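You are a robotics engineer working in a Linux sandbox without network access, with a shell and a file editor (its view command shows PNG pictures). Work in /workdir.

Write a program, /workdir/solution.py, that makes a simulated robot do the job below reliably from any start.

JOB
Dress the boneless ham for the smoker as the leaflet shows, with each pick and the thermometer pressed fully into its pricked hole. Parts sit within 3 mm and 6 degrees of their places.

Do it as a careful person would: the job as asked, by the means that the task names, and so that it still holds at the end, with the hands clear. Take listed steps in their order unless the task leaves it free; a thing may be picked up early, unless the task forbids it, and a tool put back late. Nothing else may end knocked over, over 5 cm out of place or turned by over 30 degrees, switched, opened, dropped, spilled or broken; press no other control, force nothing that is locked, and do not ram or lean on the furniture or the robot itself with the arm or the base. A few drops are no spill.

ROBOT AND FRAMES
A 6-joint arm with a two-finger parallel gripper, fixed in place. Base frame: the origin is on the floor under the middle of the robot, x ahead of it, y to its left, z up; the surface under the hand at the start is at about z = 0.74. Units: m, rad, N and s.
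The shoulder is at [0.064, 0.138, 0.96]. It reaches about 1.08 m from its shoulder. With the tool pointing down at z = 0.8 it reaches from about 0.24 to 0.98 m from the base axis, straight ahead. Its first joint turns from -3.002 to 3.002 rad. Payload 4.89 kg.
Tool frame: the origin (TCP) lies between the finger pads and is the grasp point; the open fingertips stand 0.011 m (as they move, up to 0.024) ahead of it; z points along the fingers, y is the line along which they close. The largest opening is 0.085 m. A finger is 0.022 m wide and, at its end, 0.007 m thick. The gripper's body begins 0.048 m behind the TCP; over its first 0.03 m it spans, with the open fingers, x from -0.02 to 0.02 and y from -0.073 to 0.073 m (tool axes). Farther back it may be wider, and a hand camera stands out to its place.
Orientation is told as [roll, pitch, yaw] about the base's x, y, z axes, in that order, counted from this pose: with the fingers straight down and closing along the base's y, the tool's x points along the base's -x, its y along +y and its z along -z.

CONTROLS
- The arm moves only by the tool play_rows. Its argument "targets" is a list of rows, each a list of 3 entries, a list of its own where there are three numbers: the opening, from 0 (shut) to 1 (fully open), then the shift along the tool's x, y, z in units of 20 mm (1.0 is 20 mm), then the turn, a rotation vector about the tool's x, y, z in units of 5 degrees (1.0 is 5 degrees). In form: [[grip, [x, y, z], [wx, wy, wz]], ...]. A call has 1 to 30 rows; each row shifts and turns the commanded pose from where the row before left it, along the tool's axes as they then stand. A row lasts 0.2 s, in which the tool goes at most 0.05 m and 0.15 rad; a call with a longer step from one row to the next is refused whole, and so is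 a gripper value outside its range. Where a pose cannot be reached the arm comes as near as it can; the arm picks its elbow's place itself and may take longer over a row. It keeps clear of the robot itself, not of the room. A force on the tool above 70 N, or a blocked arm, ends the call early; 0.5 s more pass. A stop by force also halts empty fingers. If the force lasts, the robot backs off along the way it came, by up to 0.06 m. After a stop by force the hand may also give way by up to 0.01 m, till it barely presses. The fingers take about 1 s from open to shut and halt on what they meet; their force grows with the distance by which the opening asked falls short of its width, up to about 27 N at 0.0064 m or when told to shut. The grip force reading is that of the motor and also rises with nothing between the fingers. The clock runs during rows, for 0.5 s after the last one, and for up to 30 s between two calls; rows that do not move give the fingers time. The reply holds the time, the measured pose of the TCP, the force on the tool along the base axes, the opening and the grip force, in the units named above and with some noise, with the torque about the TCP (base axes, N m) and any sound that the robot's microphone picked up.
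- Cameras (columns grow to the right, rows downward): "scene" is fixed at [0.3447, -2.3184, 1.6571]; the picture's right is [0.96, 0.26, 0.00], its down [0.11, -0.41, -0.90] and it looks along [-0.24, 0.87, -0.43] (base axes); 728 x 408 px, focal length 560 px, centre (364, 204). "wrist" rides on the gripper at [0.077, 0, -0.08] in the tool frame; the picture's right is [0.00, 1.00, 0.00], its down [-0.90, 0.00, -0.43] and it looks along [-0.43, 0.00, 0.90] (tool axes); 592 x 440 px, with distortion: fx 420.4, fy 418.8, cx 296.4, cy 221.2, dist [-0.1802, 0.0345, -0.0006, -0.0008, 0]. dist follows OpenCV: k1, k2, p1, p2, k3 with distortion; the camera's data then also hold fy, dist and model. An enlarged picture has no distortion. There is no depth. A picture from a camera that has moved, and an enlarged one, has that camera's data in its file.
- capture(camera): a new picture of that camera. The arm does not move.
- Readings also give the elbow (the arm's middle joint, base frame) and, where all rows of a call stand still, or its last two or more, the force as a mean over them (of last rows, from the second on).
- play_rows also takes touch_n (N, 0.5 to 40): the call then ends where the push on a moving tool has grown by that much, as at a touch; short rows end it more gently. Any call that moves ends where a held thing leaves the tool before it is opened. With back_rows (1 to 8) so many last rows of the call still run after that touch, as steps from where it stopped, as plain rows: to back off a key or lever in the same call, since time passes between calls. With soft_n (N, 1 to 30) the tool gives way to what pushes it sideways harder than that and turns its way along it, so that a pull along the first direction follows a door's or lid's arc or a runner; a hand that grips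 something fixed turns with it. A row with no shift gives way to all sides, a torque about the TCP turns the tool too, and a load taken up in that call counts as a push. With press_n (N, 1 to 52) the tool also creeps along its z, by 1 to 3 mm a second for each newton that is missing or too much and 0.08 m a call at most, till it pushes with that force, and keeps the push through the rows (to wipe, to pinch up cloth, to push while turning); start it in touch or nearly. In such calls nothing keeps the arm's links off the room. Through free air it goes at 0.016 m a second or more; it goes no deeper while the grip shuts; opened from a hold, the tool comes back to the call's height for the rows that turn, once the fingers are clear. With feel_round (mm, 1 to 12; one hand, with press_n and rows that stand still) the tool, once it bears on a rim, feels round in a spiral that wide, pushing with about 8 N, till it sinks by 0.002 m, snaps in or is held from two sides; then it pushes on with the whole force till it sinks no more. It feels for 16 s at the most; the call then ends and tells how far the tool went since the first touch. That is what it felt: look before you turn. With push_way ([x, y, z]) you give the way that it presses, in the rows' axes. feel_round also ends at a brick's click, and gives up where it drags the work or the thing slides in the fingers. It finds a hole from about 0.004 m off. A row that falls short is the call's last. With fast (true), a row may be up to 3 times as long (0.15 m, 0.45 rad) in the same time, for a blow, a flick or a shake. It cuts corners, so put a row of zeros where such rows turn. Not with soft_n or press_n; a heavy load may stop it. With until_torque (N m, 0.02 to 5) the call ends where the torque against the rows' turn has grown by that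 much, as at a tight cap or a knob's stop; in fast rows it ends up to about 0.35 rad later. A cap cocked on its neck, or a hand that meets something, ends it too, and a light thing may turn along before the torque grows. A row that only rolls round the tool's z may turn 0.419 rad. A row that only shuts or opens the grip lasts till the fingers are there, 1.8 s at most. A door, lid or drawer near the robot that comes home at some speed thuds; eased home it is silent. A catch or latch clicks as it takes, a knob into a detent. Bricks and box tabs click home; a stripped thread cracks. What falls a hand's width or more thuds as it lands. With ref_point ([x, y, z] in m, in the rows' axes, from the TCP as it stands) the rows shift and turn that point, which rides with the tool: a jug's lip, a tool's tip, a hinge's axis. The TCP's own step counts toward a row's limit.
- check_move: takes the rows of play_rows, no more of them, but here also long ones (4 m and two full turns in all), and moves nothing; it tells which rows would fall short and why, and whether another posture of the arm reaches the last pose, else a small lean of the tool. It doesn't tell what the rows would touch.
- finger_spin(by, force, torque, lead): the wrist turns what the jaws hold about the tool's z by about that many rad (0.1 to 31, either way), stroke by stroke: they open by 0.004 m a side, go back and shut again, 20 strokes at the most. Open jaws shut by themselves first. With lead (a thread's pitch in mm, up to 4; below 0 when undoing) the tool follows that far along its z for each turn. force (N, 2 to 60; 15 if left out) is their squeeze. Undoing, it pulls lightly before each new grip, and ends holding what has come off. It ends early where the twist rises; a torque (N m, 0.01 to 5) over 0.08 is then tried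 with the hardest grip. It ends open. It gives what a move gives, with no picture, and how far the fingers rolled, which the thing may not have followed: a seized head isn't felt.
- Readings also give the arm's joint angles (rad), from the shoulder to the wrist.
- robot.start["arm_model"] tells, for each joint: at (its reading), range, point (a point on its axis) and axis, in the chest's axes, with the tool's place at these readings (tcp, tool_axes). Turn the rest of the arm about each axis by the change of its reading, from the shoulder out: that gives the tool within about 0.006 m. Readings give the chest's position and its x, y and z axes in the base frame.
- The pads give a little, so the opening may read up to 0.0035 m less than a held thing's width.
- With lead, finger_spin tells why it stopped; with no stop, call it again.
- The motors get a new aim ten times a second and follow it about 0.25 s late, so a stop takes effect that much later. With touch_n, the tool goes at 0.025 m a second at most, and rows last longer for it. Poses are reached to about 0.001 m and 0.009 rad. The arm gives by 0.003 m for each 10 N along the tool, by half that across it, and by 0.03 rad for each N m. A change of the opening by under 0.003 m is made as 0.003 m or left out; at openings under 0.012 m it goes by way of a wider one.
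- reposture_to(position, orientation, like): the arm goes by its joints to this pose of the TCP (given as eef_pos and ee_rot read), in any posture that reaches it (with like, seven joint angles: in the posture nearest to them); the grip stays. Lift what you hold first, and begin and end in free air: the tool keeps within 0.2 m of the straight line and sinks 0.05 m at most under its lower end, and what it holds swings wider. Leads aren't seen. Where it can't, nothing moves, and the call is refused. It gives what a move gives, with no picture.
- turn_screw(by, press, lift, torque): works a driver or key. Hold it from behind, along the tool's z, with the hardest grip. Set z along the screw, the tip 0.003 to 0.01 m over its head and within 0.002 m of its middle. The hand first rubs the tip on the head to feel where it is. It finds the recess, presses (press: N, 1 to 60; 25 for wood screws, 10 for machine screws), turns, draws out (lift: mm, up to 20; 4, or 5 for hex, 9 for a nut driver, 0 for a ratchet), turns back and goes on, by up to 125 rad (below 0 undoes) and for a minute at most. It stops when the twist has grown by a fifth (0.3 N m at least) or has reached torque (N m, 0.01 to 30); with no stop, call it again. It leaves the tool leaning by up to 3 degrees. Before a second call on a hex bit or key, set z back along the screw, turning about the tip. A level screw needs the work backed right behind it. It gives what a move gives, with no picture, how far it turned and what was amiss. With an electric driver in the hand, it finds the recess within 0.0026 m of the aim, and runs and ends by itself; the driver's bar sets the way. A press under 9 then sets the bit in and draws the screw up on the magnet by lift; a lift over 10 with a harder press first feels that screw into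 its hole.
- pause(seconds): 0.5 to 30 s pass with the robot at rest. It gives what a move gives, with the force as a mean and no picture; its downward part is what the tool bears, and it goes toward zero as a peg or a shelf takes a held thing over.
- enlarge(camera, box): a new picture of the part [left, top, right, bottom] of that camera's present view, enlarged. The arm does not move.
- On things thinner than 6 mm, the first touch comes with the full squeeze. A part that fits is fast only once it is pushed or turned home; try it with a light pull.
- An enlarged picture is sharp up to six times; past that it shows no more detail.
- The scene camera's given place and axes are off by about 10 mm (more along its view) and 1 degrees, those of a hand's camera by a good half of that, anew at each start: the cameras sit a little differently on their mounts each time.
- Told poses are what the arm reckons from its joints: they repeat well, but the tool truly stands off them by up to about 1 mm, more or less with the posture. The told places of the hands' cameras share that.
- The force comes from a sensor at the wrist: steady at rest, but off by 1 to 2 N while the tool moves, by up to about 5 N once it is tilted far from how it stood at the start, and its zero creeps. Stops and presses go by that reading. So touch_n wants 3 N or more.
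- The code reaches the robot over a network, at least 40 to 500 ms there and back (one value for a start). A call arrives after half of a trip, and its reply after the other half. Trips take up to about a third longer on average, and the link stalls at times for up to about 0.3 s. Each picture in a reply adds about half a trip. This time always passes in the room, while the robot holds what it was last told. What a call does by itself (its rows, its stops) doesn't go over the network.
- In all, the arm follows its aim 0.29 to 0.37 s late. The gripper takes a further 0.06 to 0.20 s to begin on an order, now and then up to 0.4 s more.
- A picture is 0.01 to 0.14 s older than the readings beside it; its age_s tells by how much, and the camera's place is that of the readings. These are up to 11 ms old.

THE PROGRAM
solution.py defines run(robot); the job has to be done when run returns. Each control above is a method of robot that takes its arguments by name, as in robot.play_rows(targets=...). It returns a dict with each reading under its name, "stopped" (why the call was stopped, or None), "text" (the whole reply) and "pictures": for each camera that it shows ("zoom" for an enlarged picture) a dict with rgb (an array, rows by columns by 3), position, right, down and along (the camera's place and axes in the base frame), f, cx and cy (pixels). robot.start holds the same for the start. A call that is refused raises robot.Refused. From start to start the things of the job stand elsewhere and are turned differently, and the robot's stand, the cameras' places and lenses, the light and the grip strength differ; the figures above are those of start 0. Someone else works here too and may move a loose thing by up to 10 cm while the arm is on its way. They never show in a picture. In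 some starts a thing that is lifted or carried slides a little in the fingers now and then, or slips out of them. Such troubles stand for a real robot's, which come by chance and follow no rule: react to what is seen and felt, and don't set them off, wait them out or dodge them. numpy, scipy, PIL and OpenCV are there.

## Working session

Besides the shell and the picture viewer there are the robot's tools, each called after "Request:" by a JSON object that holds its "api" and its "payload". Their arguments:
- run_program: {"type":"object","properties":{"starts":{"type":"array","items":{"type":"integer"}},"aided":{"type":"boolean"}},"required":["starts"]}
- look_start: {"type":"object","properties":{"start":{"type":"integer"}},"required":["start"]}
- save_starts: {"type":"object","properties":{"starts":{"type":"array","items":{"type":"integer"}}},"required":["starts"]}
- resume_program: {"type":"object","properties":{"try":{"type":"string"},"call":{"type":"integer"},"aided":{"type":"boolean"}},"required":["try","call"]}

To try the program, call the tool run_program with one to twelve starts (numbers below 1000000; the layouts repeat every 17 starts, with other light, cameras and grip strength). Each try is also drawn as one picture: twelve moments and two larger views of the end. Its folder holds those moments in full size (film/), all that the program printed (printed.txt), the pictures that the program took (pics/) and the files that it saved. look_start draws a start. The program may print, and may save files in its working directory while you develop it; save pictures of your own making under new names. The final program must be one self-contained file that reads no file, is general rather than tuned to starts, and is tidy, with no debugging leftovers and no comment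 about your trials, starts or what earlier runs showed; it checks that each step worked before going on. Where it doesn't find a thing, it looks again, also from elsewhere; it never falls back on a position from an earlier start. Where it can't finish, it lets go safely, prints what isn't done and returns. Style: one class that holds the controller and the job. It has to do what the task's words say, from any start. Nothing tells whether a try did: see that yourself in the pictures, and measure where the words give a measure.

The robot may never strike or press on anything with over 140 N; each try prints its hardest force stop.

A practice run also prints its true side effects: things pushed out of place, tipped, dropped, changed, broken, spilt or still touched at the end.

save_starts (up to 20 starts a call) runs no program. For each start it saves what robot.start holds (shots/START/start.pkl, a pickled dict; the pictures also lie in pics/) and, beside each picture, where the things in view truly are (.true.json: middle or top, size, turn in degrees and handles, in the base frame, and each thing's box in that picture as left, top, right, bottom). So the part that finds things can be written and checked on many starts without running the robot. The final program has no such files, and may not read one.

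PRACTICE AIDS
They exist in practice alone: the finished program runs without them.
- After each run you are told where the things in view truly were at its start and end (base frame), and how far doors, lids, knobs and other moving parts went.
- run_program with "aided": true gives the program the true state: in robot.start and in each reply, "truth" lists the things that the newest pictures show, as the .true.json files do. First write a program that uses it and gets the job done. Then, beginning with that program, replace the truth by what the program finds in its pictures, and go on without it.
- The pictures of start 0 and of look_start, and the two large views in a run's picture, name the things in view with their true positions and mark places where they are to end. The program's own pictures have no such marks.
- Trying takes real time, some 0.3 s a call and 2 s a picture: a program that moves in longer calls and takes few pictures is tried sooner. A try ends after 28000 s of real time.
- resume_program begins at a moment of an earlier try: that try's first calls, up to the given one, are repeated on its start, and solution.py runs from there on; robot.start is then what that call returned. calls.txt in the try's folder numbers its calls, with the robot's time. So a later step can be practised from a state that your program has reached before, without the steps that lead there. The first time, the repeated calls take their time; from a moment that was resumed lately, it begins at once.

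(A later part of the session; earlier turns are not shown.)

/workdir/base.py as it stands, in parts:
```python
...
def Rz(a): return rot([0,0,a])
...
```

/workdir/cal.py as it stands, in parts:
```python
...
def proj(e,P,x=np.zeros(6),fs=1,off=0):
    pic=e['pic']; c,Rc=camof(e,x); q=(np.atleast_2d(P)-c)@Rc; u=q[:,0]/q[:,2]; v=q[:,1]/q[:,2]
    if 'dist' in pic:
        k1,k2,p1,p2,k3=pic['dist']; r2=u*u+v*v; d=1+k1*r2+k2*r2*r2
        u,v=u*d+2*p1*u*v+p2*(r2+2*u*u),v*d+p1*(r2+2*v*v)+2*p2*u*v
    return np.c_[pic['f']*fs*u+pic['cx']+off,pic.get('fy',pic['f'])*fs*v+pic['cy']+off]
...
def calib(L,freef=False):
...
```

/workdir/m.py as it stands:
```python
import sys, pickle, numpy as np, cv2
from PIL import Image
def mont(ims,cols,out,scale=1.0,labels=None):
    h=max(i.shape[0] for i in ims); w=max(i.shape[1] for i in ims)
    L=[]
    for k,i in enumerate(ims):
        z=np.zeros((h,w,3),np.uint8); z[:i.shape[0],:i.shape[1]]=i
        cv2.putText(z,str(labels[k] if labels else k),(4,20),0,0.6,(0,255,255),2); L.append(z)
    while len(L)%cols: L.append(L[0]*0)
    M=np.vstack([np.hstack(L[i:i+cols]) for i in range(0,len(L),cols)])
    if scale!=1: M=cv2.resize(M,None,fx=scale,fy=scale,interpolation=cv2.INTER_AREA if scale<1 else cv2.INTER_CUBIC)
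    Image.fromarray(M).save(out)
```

Request:
{"api": "run_program", "payload": {"starts": [1,2,4,5,8,9,10,11,13,14], "aided": true}}

```text
start 1: the program ran to its end; ended at 72 s after 57 calls; force stops 0; side effects: none; picture: runs/007_start1/film.png
truly, at the start (base frame, m): pineapple ring middle [0.329, 0.531, 0.758], turned 140.0 degrees; pineapple ring middle [0.226, 0.583, 0.758], turned -82.0 degrees; pineapple ring middle [0.184, 0.468, 0.758], turned 103.0 degrees; cherry pick middle [0.5, 0.046, 0.752], turned -144.0 degrees; cherry pick middle [0.506, 0.117, 0.764], turned 35.0 degrees; cherry pick middle [0.652, 0.199, 0.792], turned -45.0 degrees; cherry pick middle [0.733, 0.275, 0.764], turned -120.0 degrees; kumquat pick middle [0.656, 0.058, 0.762], turned 111.0 degrees; kumquat pick middle [0.593, 0.004, 0.762], turned -177.0 degrees; kumquat pick middle [0.714, 0.028, 0.764], turned -179.0 degrees; kumquat pick middle [0.769, 0.122, 0.764], turned -61.0 degrees; meat thermometer middle [0.834, 0.006, 0.751], turned -82.0 degrees; boneless ham middle [0.5, 0.323, 0.797], turned -45.0 degrees; carving board middle [0.493, 0.316, 0.773], turned -45.0 degrees
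truly, at the end (base frame, m): pineapple ring middle [0.414, 0.619, 0.756], turned 66.0 degrees; pineapple ring middle [0.329, 0.531, 0.758], turned 140.0 degrees; pineapple ring middle [0.226, 0.583, 0.758], turned -82.0 degrees; pineapple ring middle [0.184, 0.468, 0.758], turned 103.0 degrees; cherry pick middle [0.652, 0.199, 0.792], turned -45.0 degrees; kumquat pick middle [0.656, 0.058, 0.762], turned 111.0 degrees; meat thermometer middle [0.834, 0.006, 0.751], turned -82.0 degrees; boneless ham middle [0.5, 0.323, 0.797], turned -45.0 degrees; ham garnish leaflet middle [0.724, 0.52, 0.873], turned -53.0 degrees; carving board middle [0.493, 0.316, 0.773], turned -45.0 degrees

start 2: the program ran to its end; ended at 89 s after 57 calls; force stops 0; side effects: none; picture: runs/007_start2/film.png
truly, at the start (base frame, m): pineapple ring middle [0.202, 0.665, 0.758], turned -9.0 degrees; pineapple ring middle [0.153, 0.467, 0.758], turned 11.0 degrees; pineapple ring middle [0.041, 0.591, 0.758], turned 9.0 degrees; cherry pick middle [0.544, 0.092, 0.764], turned -142.0 degrees; cherry pick middle [0.437, 0.123, 0.764], turned -155.0 degrees; cherry pick middle [0.383, 0.144, 0.764], turned 103.0 degrees; cherry pick middle [0.614, 0.333, 0.764], turned -59.0 degrees; kumquat pick middle [0.596, 0.044, 0.751], turned 54.0 degrees; kumquat pick middle [0.651, 0.116, 0.751], turned -128.0 degrees; kumquat pick middle [0.516, 0.049, 0.762], turned 39.0 degrees; kumquat pick middle [0.662, 0.238, 0.762], turned -123.0 degrees; meat thermometer middle [0.554, 0.251, 0.799], turned -32.0 degrees
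truly, at the end (base frame, m): pineapple ring middle [0.249, 0.574, 0.758], turned -45.0 degrees; pineapple ring middle [0.202, 0.665, 0.758], turned -9.0 degrees; pineapple ring middle [0.153, 0.467, 0.758], turned 11.0 degrees; pineapple ring middle [0.041, 0.591, 0.758], turned 9.0 degrees; cherry pick middle [0.544, 0.092, 0.764], turned -142.0 degrees; cherry pick middle [0.383, 0.144, 0.764], turned 103.0 degrees; kumquat pick middle [0.596, 0.044, 0.751], turned 54.0 degrees; kumquat pick middle [0.651, 0.116, 0.751], turned -128.0 degrees; kumquat pick middle [0.516, 0.049, 0.762], turned 39.0 degrees; kumquat pick middle [0.662, 0.238, 0.762], turned -123.0 degrees; meat thermometer middle [0.554, 0.251, 0.799], turned -32.0 degrees; boneless ham middle [0.359, 0.394, 0.797], turned -45.0 degrees; carving board middle [0.351, 0.387, 0.773], turned -45.0 degrees; ham garnish leaflet middle [0.531, 0.627, 0.873], turned -41.0 degrees

start 4: the program ran to its end; ended at 76 s after 57 calls; force stops 0; side effects: none; picture: runs/007_start4/film.png
truly, at the start (base frame, m): pineapple ring middle [0.32, 0.641, 0.758], turned -106.0 degrees; pineapple ring middle [0.213, 0.706, 0.758], turned -157.0 degrees; pineapple ring middle [0.179, 0.521, 0.758], turned 160.0 degrees; pineapple ring middle [0.113, 0.659, 0.758], turned -60.0 degrees; cherry pick middle [0.501, 0.109, 0.764], turned -160.0 degrees; cherry pick middle [0.432, 0.193, 0.764], turned 5.0 degrees; cherry pick middle [0.546, 0.305, 0.792], turned -45.0 degrees; cherry pick middle [0.66, 0.268, 0.764], turned -25.0 degrees; kumquat pick middle [0.598, 0.229, 0.762], turned -42.0 degrees; kumquat pick middle [0.592, 0.127, 0.764], turned -27.0 degrees; kumquat pick middle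 [0.409, 0.157, 0.752], turned -123.0 degrees; kumquat pick middle [0.702, 0.372, 0.752], turned 33.0 degrees; meat thermometer middle [0.659, 0.132, 0.758], turned -168.0 degrees; boneless ham middle [0.394, 0.429, 0.797], turned -45.0 degrees; carving board middle [0.387, 0.422, 0.773], turned -45.0 degrees; ham garnish leaflet middle [0.591, 0.636, 0.873], turned -41.0 degrees
truly, at the end (base frame, m): pineapple ring middle [0.32, 0.641, 0.758], turned -106.0 degrees; pineapple ring middle [0.213, 0.706, 0.758], turned -157.0 degrees; pineapple ring middle [0.179, 0.521, 0.758], turned 160.0 degrees; pineapple ring middle [0.113, 0.659, 0.758], turned -60.0 degrees; cherry pick middle [0.501, 0.109, 0.764], turned -160.0 degrees; cherry pick middle [0.432, 0.193, 0.764], turned 5.0 degrees; cherry pick middle [0.546, 0.305, 0.792], turned -45.0 degrees; cherry pick middle [0.66, 0.268, 0.764], turned -25.0 degrees; kumquat pick middle [0.598, 0.229, 0.762], turned -42.0 degrees; kumquat pick middle [0.592, 0.127, 0.764], turned -27.0 degrees; kumquat pick middle [0.409, 0.157, 0.752], turned -123.0 degrees; kumquat pick middle [0.702, 0.372, 0.752], turned 33.0 degrees; meat thermometer middle [0.659, 0.132, 0.758], turned -168.0 degrees; boneless ham middle [0.394, 0.429, 0.797], turned -45.0 degrees; ham garnish leaflet middle [0.591, 0.636, 0.873], turned -41.0 degrees; carving board middle [0.387, 0.422, 0.773], turned -45.0 degrees

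start 5: the program ran to its end; ended at 70 s after 57 calls; force stops 0; side effects: none; picture: runs/007_start5/film.png
truly, at the start (base frame, m): pineapple ring middle [0.284, 0.68, 0.758], turned -45.0 degrees; pineapple ring middle [0.154, 0.804, 0.757], turned 175.0 degrees; pineapple ring middle [0.173, 0.554, 0.758], turned -147.0 degrees; pineapple ring middle [0.125, 0.646, 0.758], turned -121.0 degrees; cherry pick middle [0.461, 0.291, 0.792], turned -45.0 degrees; cherry pick middle [0.455, 0.169, 0.752], turned 99.0 degrees; cherry pick middle [0.568, 0.206, 0.764], turned -64.0 degrees; cherry pick middle [0.669, 0.326, 0.764], turned -61.0 degrees; kumquat pick middle [0.534, 0.149, 0.762], turned 14.0 degrees; kumquat pick middle [0.351, 0.254, 0.752], turned 66.0 degrees; kumquat pick middle [0.67, 0.191, 0.75], turned -119.0 degrees; kumquat pick middle [0.62, 0.435, 0.762], turned 29.0 degrees; meat thermometer middle [0.474, 0.246, 0.758], turned 51.0 degrees; boneless ham middle [0.394, 0.5, 0.797], turned -45.0 degrees; carving board middle [0.387, 0.493, 0.773], turned -45.0 degrees; ham garnish leaflet middle [0.624, 0.652, 0.873], turned -45.0 degrees
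truly, at the end (base frame, m): pineapple ring middle [0.284, 0.68, 0.758], turned -45.0 degrees; pineapple ring middle [0.154, 0.804, 0.757], turned 175.0 degrees; pineapple ring middle [0.173, 0.554, 0.758], turned -147.0 degrees; pineapple ring middle [0.125, 0.646, 0.758], turned -121.0 degrees; cherry pick middle [0.455, 0.169, 0.752], turned 99.0 degrees; cherry pick middle [0.568, 0.206, 0.764], turned -64.0 degrees; cherry pick middle [0.669, 0.326, 0.764], turned -61.0 degrees; kumquat pick middle [0.534, 0.149, 0.762], turned 14.0 degrees; kumquat pick middle [0.351, 0.254, 0.752], turned 66.0 degrees; kumquat pick middle [0.67, 0.191, 0.75], turned -119.0 degrees; meat thermometer middle [0.474, 0.246, 0.758], turned 51.0 degrees; boneless ham middle [0.394, 0.5, 0.797], turned -45.0 degrees

start 8: the program ran to its end; ended at 73 s after 57 calls; force stops 0; side effects: none; picture: runs/007_start8/film.png
truly, at the start (base frame, m): pineapple ring middle [0.284, 0.61, 0.758], turned -45.0 degrees; pineapple ring middle [0.218, 0.707, 0.758], turned -33.0 degrees; pineapple ring middle [0.159, 0.482, 0.758], turned -64.0 degrees; pineapple ring middle [0.077, 0.627, 0.758], turned -81.0 degrees; cherry pick middle [0.39, 0.166, 0.752], turned 68.0 degrees; cherry pick middle [0.39, 0.244, 0.764], turned 135.0 degrees; cherry pick middle [0.454, 0.258, 0.764], turned 139.0 degrees; cherry pick middle [0.709, 0.24, 0.764], turned 162.0 degrees; kumquat pick middle [0.549, 0.132, 0.764], turned 41.0 degrees; kumquat pick middle [0.476, 0.065, 0.752], turned -111.0 degrees; kumquat pick middle [0.636, 0.351, 0.762], turned -144.0 degrees; meat thermometer middle [0.66, 0.122, 0.757], turned 9.0 degrees; boneless ham middle [0.394, 0.429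, 0.797], turned -45.0 degrees; carving board middle [0.387, 0.422, 0.773], turned -45.0 degrees; ham garnish leaflet middle [0.57, 0.648, 0.873], turned -43.0 degrees
truly, at the end (base frame, m): pineapple ring middle [0.284, 0.61, 0.758], turned -45.0 degrees; pineapple ring middle [0.218, 0.707, 0.758], turned -33.0 degrees; pineapple ring middle [0.159, 0.482, 0.758], turned -64.0 degrees; pineapple ring middle [0.077, 0.627, 0.758], turned -81.0 degrees; cherry pick middle [0.39, 0.166, 0.752], turned 68.0 degrees; cherry pick middle [0.39, 0.244, 0.764], turned 135.0 degrees; cherry pick middle [0.709, 0.24, 0.764], turned 162.0 degrees; kumquat pick middle [0.549, 0.132, 0.764], turned 41.0 degrees; kumquat pick middle [0.476, 0.065, 0.752], turned -111.0 degrees; meat thermometer middle [0.66, 0.122, 0.757], turned 9.0 degrees; boneless ham middle [0.394, 0.429, 0.797], turned -45.0 degrees; carving board middle [0.387, 0.422, 0.773], turned -45.0 degrees; ham garnish leaflet middle [0.57, 0.648, 0.873], turned -43.0 degrees

start 9: the program ran to its end; ended at 75 s after 57 calls; force stops 0; side effects: none; picture: runs/007_start9/film.png
truly, at the start (base frame, m): pineapple ring middle [0.176, 0.418, 0.758], turned 162.0 degrees; pineapple ring middle [0.41, 0.188, 0.758], turned 142.0 degrees; pineapple ring middle [0.327, 0.603, 0.758], turned 2.0 degrees; cherry pick middle [0.501, 0.129, 0.764], turned 12.0 degrees; cherry pick middle [0.572, 0.033, 0.764], turned 159.0 degrees; cherry pick middle [0.656, -0.01, 0.764], turned -160.0 degrees; cherry pick middle [0.795, 0.228, 0.753], turned 135.0 degrees; kumquat pick middle [0.698, 0.021, 0.762], turned -52.0 degrees; kumquat pick middle [0.461, 0.11, 0.753], turned -116.0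 degrees; kumquat pick middle [0.585, 0.091, 0.762], turned -50.0 degrees; meat thermometer middle [0.799, -0.017, 0.751], turned -52.0 degrees
truly, at the end (base frame, m): pineapple ring middle [0.39, 0.503, 0.758], turned -45.0 degrees; pineapple ring middle [0.176, 0.418, 0.758], turned 162.0 degrees; pineapple ring middle [0.41, 0.188, 0.758], turned 142.0 degrees; pineapple ring middle [0.327, 0.603, 0.758], turned 2.0 degrees; cherry pick middle [0.501, 0.129, 0.764], turned 12.0 degrees; cherry pick middle [0.572, 0.033, 0.764], turned 159.0 degrees; cherry pick middle [0.656, -0.01, 0.764], turned -160.0 degrees; cherry pick middle [0.795, 0.228, 0.753], turned 135.0 degrees; kumquat pick middle [0.698, 0.021, 0.762], turned -52.0 degrees; kumquat pick middle [0.461, 0.11, 0.753], turned -116.0 degrees; kumquat pick middle [0.585, 0.091, 0.762], turned -50.0 degrees; meat thermometer middle [0.799, -0.017, 0.751], turned -52.0 degrees; boneless ham middle [0.5, 0.323, 0.797], turned -45.0 degrees; carving board middle [0.493, 0.316, 0.773], turned -45.0 degrees

start 10: the program ran to its end; ended at 61 s after 57 calls; force stops 0; side effects: none; picture: runs/007_start10/film.png
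truly, at the start (base frame, m): pineapple ring middle [0.39, 0.716, 0.758], turned -45.0 degrees; pineapple ring middle [0.327, 0.846, 0.758], turned 79.0 degrees; pineapple ring middle [0.313, 0.484, 0.756], turned -150.0 degrees; cherry pick middle [0.63, 0.24, 0.764], turned -99.0 degrees; cherry pick middle [0.666, 0.202, 0.764], turned -154.0 degrees; cherry pick middle [0.57, 0.208, 0.752], turned 31.0 degrees; kumquat pick middle [0.665, 0.262, 0.764], turned 103.0 degrees; kumquat pick middle [0.444, 0.334, 0.752], turned -178.0 degrees; kumquat pick middle [0.776, 0.197, 0.752], turned -2.0 degrees; kumquat pick middle [0.791, 0.352, 0.764], turned 167.0 degrees; meat thermometer middle [0.535, 0.271, 0.758], turned 34.0 degrees
truly, at the end (base frame, m): pineapple ring middle [0.39, 0.716, 0.758], turned -45.0 degrees; pineapple ring middle [0.327, 0.846, 0.758], turned 79.0 degrees; pineapple ring middle [0.218, 0.744, 0.758], turned 88.0 degrees; pineapple ring middle [0.313, 0.484, 0.756], turned -150.0 degrees; cherry pick middle [0.63, 0.24, 0.764], turned -99.0 degrees; cherry pick middle [0.666, 0.202, 0.764], turned -154.0 degrees; cherry pick middle [0.57, 0.208, 0.752], turned 31.0 degrees; kumquat pick middle [0.665, 0.262, 0.764], turned 103.0 degrees; kumquat pick middle [0.444, 0.334, 0.752], turned -178.0 degrees; kumquat pick middle [0.776, 0.197, 0.752], turned -2.0 degrees; kumquat pick middle [0.791, 0.352, 0.764], turned 167.0 degrees; meat thermometer middle [0.535, 0.271, 0.758], turned 34.0 degrees; boneless ham middle [0.5, 0.535, 0.797], turned -45.0 degrees; carving board middle [0.493, 0.528, 0.773], turned -45.0 degrees

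start 11: the program ran to its end; ended at 70 s after 57 calls; force stops 0; side effects: none; picture: runs/007_start11/film.png
truly, at the start (base frame, m): pineapple ring middle [0.269, 0.59, 0.758], turned -2.0 degrees; pineapple ring middle [0.258, 0.431, 0.758], turned -104.0 degrees; pineapple ring middle [0.12, 0.517, 0.758], turned -79.0 degrees; cherry pick middle [0.492, 0.132, 0.764], turned -175.0 degrees; cherry pick middle [0.685, -0.003, 0.752], turned 78.0 degrees; cherry pick middle [0.417, 0.12, 0.752], turned 126.0 degrees; cherry pick middle [0.717, 0.299, 0.764], turned 42.0 degrees; kumquat pick middle [0.501, 0.085, 0.752], turned -26.0 degrees; kumquat pick middle [0.741, 0.093, 0.762], turned -80.0 degrees; kumquat pick middle [0.723, 0.034, 0.752], turned -150.0 degrees; kumquat pick middle [0.719, 0.363, 0.752], turned 35.0 degrees; meat thermometer middle [0.579, 0.009, 0.757], turned -83.0 degrees
truly, at the end (base frame, m): pineapple ring middle [0.374, 0.537, 0.758], turned 133.0 degrees; pineapple ring middle [0.269, 0.59, 0.758], turned -2.0 degrees; pineapple ring middle [0.258, 0.431, 0.758], turned -104.0 degrees; pineapple ring middle [0.12, 0.517, 0.758], turned -79.0 degrees; cherry pick middle [0.685, -0.003, 0.752], turned 78.0 degrees; cherry pick middle [0.417, 0.12, 0.752], turned 126.0 degrees; cherry pick middle [0.717, 0.299, 0.764], turned 42.0 degrees; kumquat pick middle [0.501, 0.085, 0.752], turned -26.0 degrees; kumquat pick middle [0.741, 0.093, 0.762], turned -80.0 degrees; kumquat pick middle [0.723, 0.034, 0.752], turned -150.0 degrees; kumquat pick middle [0.719, 0.363, 0.752], turned 35.0 degrees; meat thermometer middle [0.579, 0.009, 0.757], turned -83.0 degrees; boneless ham middle [0.465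, 0.358, 0.797], turned -45.0 degrees; carving board middle [0.458, 0.351, 0.773], turned -45.0 degrees; ham garnish leaflet middle [0.65, 0.59, 0.873], turned -39.0 degrees

start 13: the program ran to its end; ended at 64 s after 57 calls; force stops 0; side effects: none; picture: runs/007_start13/film.png
truly, at the start (base frame, m): pineapple ring middle [0.355, 0.68, 0.758], turned -45.0 degrees; pineapple ring middle [0.361, 0.807, 0.757], turned -115.0 degrees; pineapple ring middle [0.164, 0.57, 0.757], turned -53.0 degrees; pineapple ring middle [0.216, 0.738, 0.758], turned 109.0 degrees; cherry pick middle [0.678, 0.13, 0.752], turned 57.0 degrees; cherry pick middle [0.746, 0.204, 0.75], turned -146.0 degrees; cherry pick middle [0.551, 0.211, 0.764], turned -114.0 degrees; cherry pick middle [0.5, 0.653, 0.764], turned 50.0 degrees; kumquat pick middle [0.539, 0.185, 0.752], turned 111.0 degrees; kumquat pick middle [0.437, 0.249, 0.752], turned 20.0 degrees; meat thermometer middle [0.622, 0.172, 0.763], turned -106.0 degrees; boneless ham middle [0.465, 0.5, 0.797], turned -45.0 degrees
truly, at the end (base frame, m): pineapple ring middle [0.355, 0.68, 0.758], turned -45.0 degrees; pineapple ring middle [0.361, 0.807, 0.757], turned -115.0 degrees; pineapple ring middle [0.164, 0.57, 0.757], turned -53.0 degrees; pineapple ring middle [0.216, 0.738, 0.758], turned 109.0 degrees; cherry pick middle [0.678, 0.13, 0.752], turned 57.0 degrees; cherry pick middle [0.746, 0.204, 0.75], turned -146.0 degrees; cherry pick middle [0.551, 0.211, 0.764], turned -114.0 degrees; cherry pick middle [0.5, 0.653, 0.764], turned 50.0 degrees; kumquat pick middle [0.539, 0.185, 0.752], turned 111.0 degrees; meat thermometer middle [0.622, 0.172, 0.763], turned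 -106.0 degrees; boneless ham middle [0.465, 0.5, 0.797], turned -45.0 degrees; carving board middle [0.458, 0.493, 0.773], turned -45.0 degrees

start 14: the program ran to its end; ended at 80 s after 57 calls; force stops 0; side effects: none; picture: runs/007_start14/film.png
truly, at the start (base frame, m): pineapple ring middle [0.249, 0.645, 0.758], turned -45.0 degrees; pineapple ring middle [0.217, 0.75, 0.758], turned -146.0 degrees; pineapple ring middle [0.051, 0.552, 0.758], turned 147.0 degrees; pineapple ring middle [0.1, 0.677, 0.758], turned 20.0 degrees; cherry pick middle [0.386, 0.182, 0.751], turned 127.0 degrees; cherry pick middle [0.332, 0.224, 0.752], turned -25.0 degrees; cherry pick middle [0.569, 0.434, 0.765], turned 73.0 degrees; kumquat pick middle [0.541, 0.154, 0.764], turned 115.0 degrees; kumquat pick middle [0.413, 0.142, 0.75], turned 102.0 degrees; kumquat pick middle [0.608, 0.132, 0.752], turned 9.0 degrees; kumquat pick middle [0.713, 0.363, 0.752], turned 33.0 degrees; meat thermometer middle [0.644, 0.158, 0.758], turned -61.0 degrees; boneless ham middle [0.359, 0.465, 0.797], turned -45.0 degrees
truly, at the end (base frame, m): pineapple ring middle [0.249, 0.645, 0.758], turned -45.0 degrees; pineapple ring middle [0.217, 0.75, 0.758], turned -146.0 degrees; pineapple ring middle [0.051, 0.552, 0.758], turned 147.0 degrees; pineapple ring middle [0.1, 0.677, 0.758], turned 20.0 degrees; kumquat pick middle [0.541, 0.154, 0.764], turned 115.0 degrees; kumquat pick middle [0.413, 0.142, 0.75], turned 102.0 degrees; kumquat pick middle [0.713, 0.363, 0.752], turned 33.0 degrees; meat thermometer middle [0.644, 0.158, 0.758], turned -61.0 degrees; boneless ham middle [0.359, 0.465, 0.797], turned -45.0 degrees; ham garnish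 leaflet middle [0.51, 0.73, 0.873], turned -40.0 degrees; carving board middle [0.351, 0.457, 0.773], turned -45.0 degrees
```

```bash
ls /workdir/runs
```

```text
002_start1
003_start0
004_start0
004_start2
004_start3
004_start7
005_start6
006_start0
007_start1
007_start10
007_start11
007_start13
007_start14
007_start2
007_start4
007_start5
007_start8
007_start9
```

```bash
cd /workdir
python3 -c "
from m import *
S=[1,2,4,5,8,9,10,11,13,14]
ims=[]
for s in S:
    L=pickle.load(open(f'runs/007_start{s}/log.pkl','rb'))
    ims.append(L[13]['pic']['rgb'][40:280,170:430])
ims2=[]
for im in ims:
    f=np.log(cv2.GaussianBlur(im.astype(np.float32),(0,0),0.7)+6)
    ims2.append(np.clip(np.dstack([(f[...,1]-f[...,0]+0.7)/0.7*255]*3),0,255).astype(np.uint8))
mont(ims[:5]+ims2[:5]+ims[5:]+ims2[5:],5,'tmp/a.png',labels=S[:5]*2+S[5:]*2)
"
```

```text
(no output)
```

View /workdir/tmp/a.png

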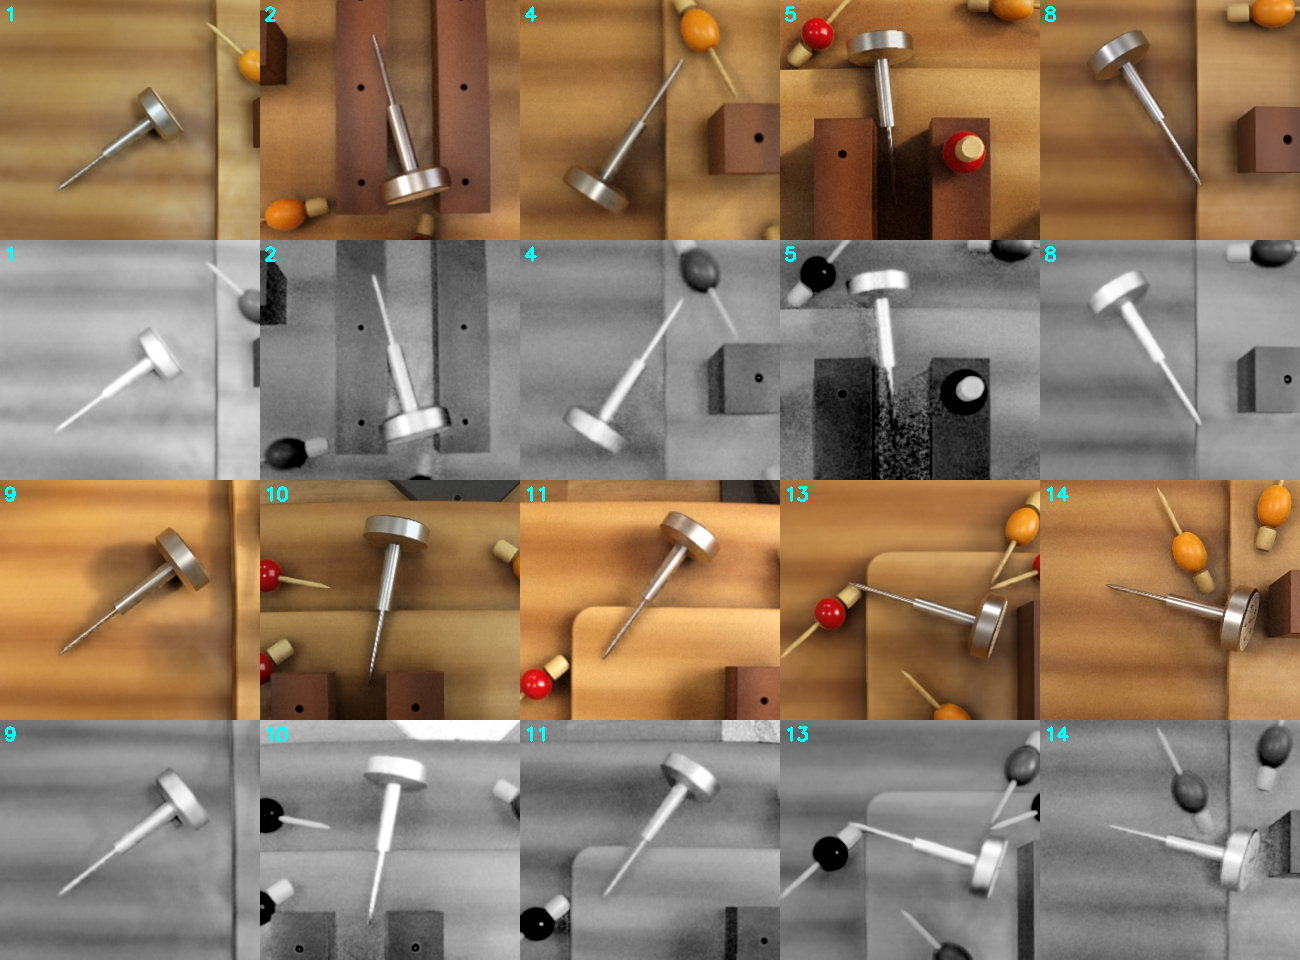

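```bash
cd /workdir; cat > g4.py <<'E'
from cal import *
np.set_printoptions(precision=2,suppress=True,linewidth=200)
Y=Rz(np.radians(-45))
for s in [1,2,4,5,8,9,10,11,13,14]:
    L=pickle.load(open(f'runs/007_start{s}/log.pkl','rb'))
    so,obs,P,ham=calib(L[:5]); x=so.x[:6]; c0=so.x[7:10].copy()
    off=np.mean([e['pic']['position']-e['p']-e['R']@[0.077,0,-0.08] for e in L],0)
    t=np.round(Y.T@ham/0.05-[0.5,0.64,0])*0.05+[0.025,0.032,0]
    C={}
    for e in L[5:13]:
        im=cv2.GaussianBlur(e['pic']['rgb'].astype(np.float32),(0,0),1.5); f=np.log(im+4)
        def add(k,W):
            for u in proj(e,W,x,1,-0.5):
                if 5<u[0]<586 and 5<u[1]<270:
                    v=f[int(u[1]+.5),int(u[0]+.5)]; C.setdefault(k,[]).append([v[1]-v[0],v[2]-v[0],v[0]])
        for th in e['truth']:
            c=np.array(th['centre'])
            if 'box' not in th: continue
            if 'ring' in th['name']: add('ring',c+[[0.024,0,0.006],[0,0.024,0.006],[-0.024,0,0.006]])
            if 'kum' in th['name']: add('kum',c)
            if 'cher' in th['name']: add('cher',c+[0,0,0.004])
        add('wood',ham+np.array([[u,v,0.745] for u in [-0.42,-0.3,0.0,0.42,0.5] for v in [-0.2,-0.14]])@Y.T)
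        add('rack',ham+np.array([[u,v,0.792] for u in [0.195,0.26] for v in [-0.07,0,0.05]])@Y.T)
        add('ham',ham+np.array([[u,v,0.842] for u in [0.015,0.06] for v in [-0.02,0.02]])@Y.T)
    w=np.median(C['wood'],0)
    print(s,'x',x*1000,'off',off*1000,'err',(c0-Y@t-[0,0,0.842])*1000,len(obs))
    print('    wood',w,*[f"{k}{np.median(v,0)-w}" for k,v in C.items() if k!='wood'])
E
python3 g4.py
```

```text
1 x [  1.63   1.51 -10.45   2.04   8.79  -9.49] off [ 0.85  1.13 -0.16] err [ 0.62  1.13 -0.28] 45
    wood [-0.23 -0.72  5.15] rack[-0.11  0.09 -0.43] ham[-0.25 -0.08 -0.15]
2 x [-4.53  1.44 15.29 -2.55 -4.85  8.42] off [-0.34 -1.65 -0.04] err [-0.12 -1.94  0.03] 38
    wood [-0.37 -0.93  5.23] rack[-0.09  0.17 -0.41] ham[-0.32 -0.15 -0.35]
4 x [ 4.02 -4.79 11.22  5.94  7.24  2.06] off [ 0.24 -1.6  -0.13] err [ 0.58 -1.19  0.79] 38
    wood [-0.33 -0.9   5.12] rack[-0.17 -0.   -0.32] ham[-0.2   0.05 -0.12]
5 x [10.83  1.53  7.42 12.43  0.03  7.91] off [-0.1   1.26 -0.09] err [0.39 1.16 0.66] 37
    wood [-0.38 -1.01  5.02] rack[-0.17  0.01 -0.29] ham[-0.16  0.18 -0.3 ]
8 x [ 2.66 -0.12 -2.5  -1.57  5.08  8.45] off [ 0.49  1.11 -0.11] err [ 0.63  1.63 -0.09] 45
    wood [-0.34 -0.88  5.17] rack[-0.14  0.14 -0.45] ham[-0.25 -0.05 -0.01]
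9 x [ 1.66 -3.23  6.41  5.03  1.59  0.49] off [ 1.24 -0.66 -0.14] err [ 1.39 -0.77  0.28] 45
    wood [-0.35 -1.02  5.35] rack[-0.15  0.09 -0.44] ham[-0.18  0.13 -0.31]
10 x [-1.91 -3.63  2.54  1.35  6.35  8.66] off [ 1.41 -0.68 -0.16] err [ 2.26 -1.11  0.28] 45
    wood [-0.25 -0.72  5.11] rack[-0.15  0.02 -0.46] ham[-0.22  0.04 -0.23]
11 x [ -0.18   5.59  -7.67  11.89  -3.85 -17.53] off [ 1.07  0.8  -0.1 ] err [1.3  0.7  0.05] 45
    wood [-0.38 -0.99  5.38] rack[-0.14  0.08 -0.42] ham[-0.09  0.29 -0.17]
13 x [ -4.07  -3.52  -7.84   2.1  -12.07   6.36] off [ 0.78 -0.8  -0.13] err [0.01 0.03 0.4 ] 45
    wood [-0.34 -0.92  5.21] ham[-0.29 -0.1  -0.27] rack[-0.1   0.18 -0.5 ]
14 x [  0.62  -2.58  -9.22  -2.91 -13.37  -5.55] off [-1.12 -0.01 -0.07] err [-1.85 -1.26 -0.74] 45
    wood [-0.3  -0.82  5.26] rack[-0.16  0.07 -0.42] ham[-0.27 -0.05 -0.24]
```

```bash
cd /workdir; sed -i "/if 'box' not in th/d; /print(s,'x'/d" g4.py; python3 g4.py
```

```text
    wood [-0.23 -0.72  5.15] ring[ 0.13 -0.39  0.16] cher[-0.27 -0.22 -0.03] kum[-0.14 -0.99  0.12] rack[-0.11  0.09 -0.43] ham[-0.25 -0.08 -0.15]
    wood [-0.37 -0.93  5.23] ring[ 0.17 -0.39  0.11] cher[-0.47 -0.31 -0.16] kum[-0.18 -0.96  0.16] rack[-0.09  0.17 -0.41] ham[-0.32 -0.15 -0.35]
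    wood [-0.33 -0.9   5.12] ring[ 0.16 -0.28  0.27] cher[-0.47 -0.4  -0.15] kum[-0.24 -1.17  0.03] rack[-0.17 -0.   -0.32] ham[-0.2   0.05 -0.12]
    wood [-0.38 -1.01  5.02] ring[ 0.17 -0.37  0.1 ] cher[-0.49 -0.38 -0.07] kum[-0.15 -0.91  0.2 ] rack[-0.17  0.01 -0.29] ham[-0.16  0.18 -0.3 ]
    wood [-0.34 -0.88  5.17] ring[ 0.17 -0.26  0.24] cher[-0.07  0.07 -0.1 ] kum[-0.23 -0.87  0.03] rack[-0.14  0.14 -0.45] ham[-0.25 -0.05 -0.01]
    wood [-0.35 -1.02  5.35] ring[0.19 0.24 0.1 ] cher[-0.37 -0.25 -0.04] kum[-0.21 -1.17 -0.05] rack[-0.15  0.09 -0.44] ham[-0.18  0.13 -0.31]
    wood [-0.25 -0.72  5.11] ring[ 0.15 -0.23  0.21] cher[-1.02 -0.9  -0.19] kum[-0.17 -0.98  0.13] rack[-0.15  0.02 -0.46] ham[-0.22  0.04 -0.23]
    wood [-0.38 -0.99  5.38] ring[ 0.19 -0.15  0.15] cher[-0.44 -0.28 -0.22] kum[-0.09 -0.55  0.09] rack[-0.14  0.08 -0.42] ham[-0.09  0.29 -0.17]
    wood [-0.34 -0.92  5.21] ring[ 0.19 -0.25  0.27] kum[-0.18 -1.01  0.11] ham[-0.29 -0.1  -0.27] cher[-0.37 -0.2  -0.23] rack[-0.1   0.18 -0.5 ]
    wood [-0.3  -0.82  5.26] ring[ 0.13 -0.29  0.18] cher[-0.33 -0.26 -0.19] kum[-0.15 -0.85  0.19] rack[-0.16  0.07 -0.42] ham[-0.27 -0.05 -0.24]
```

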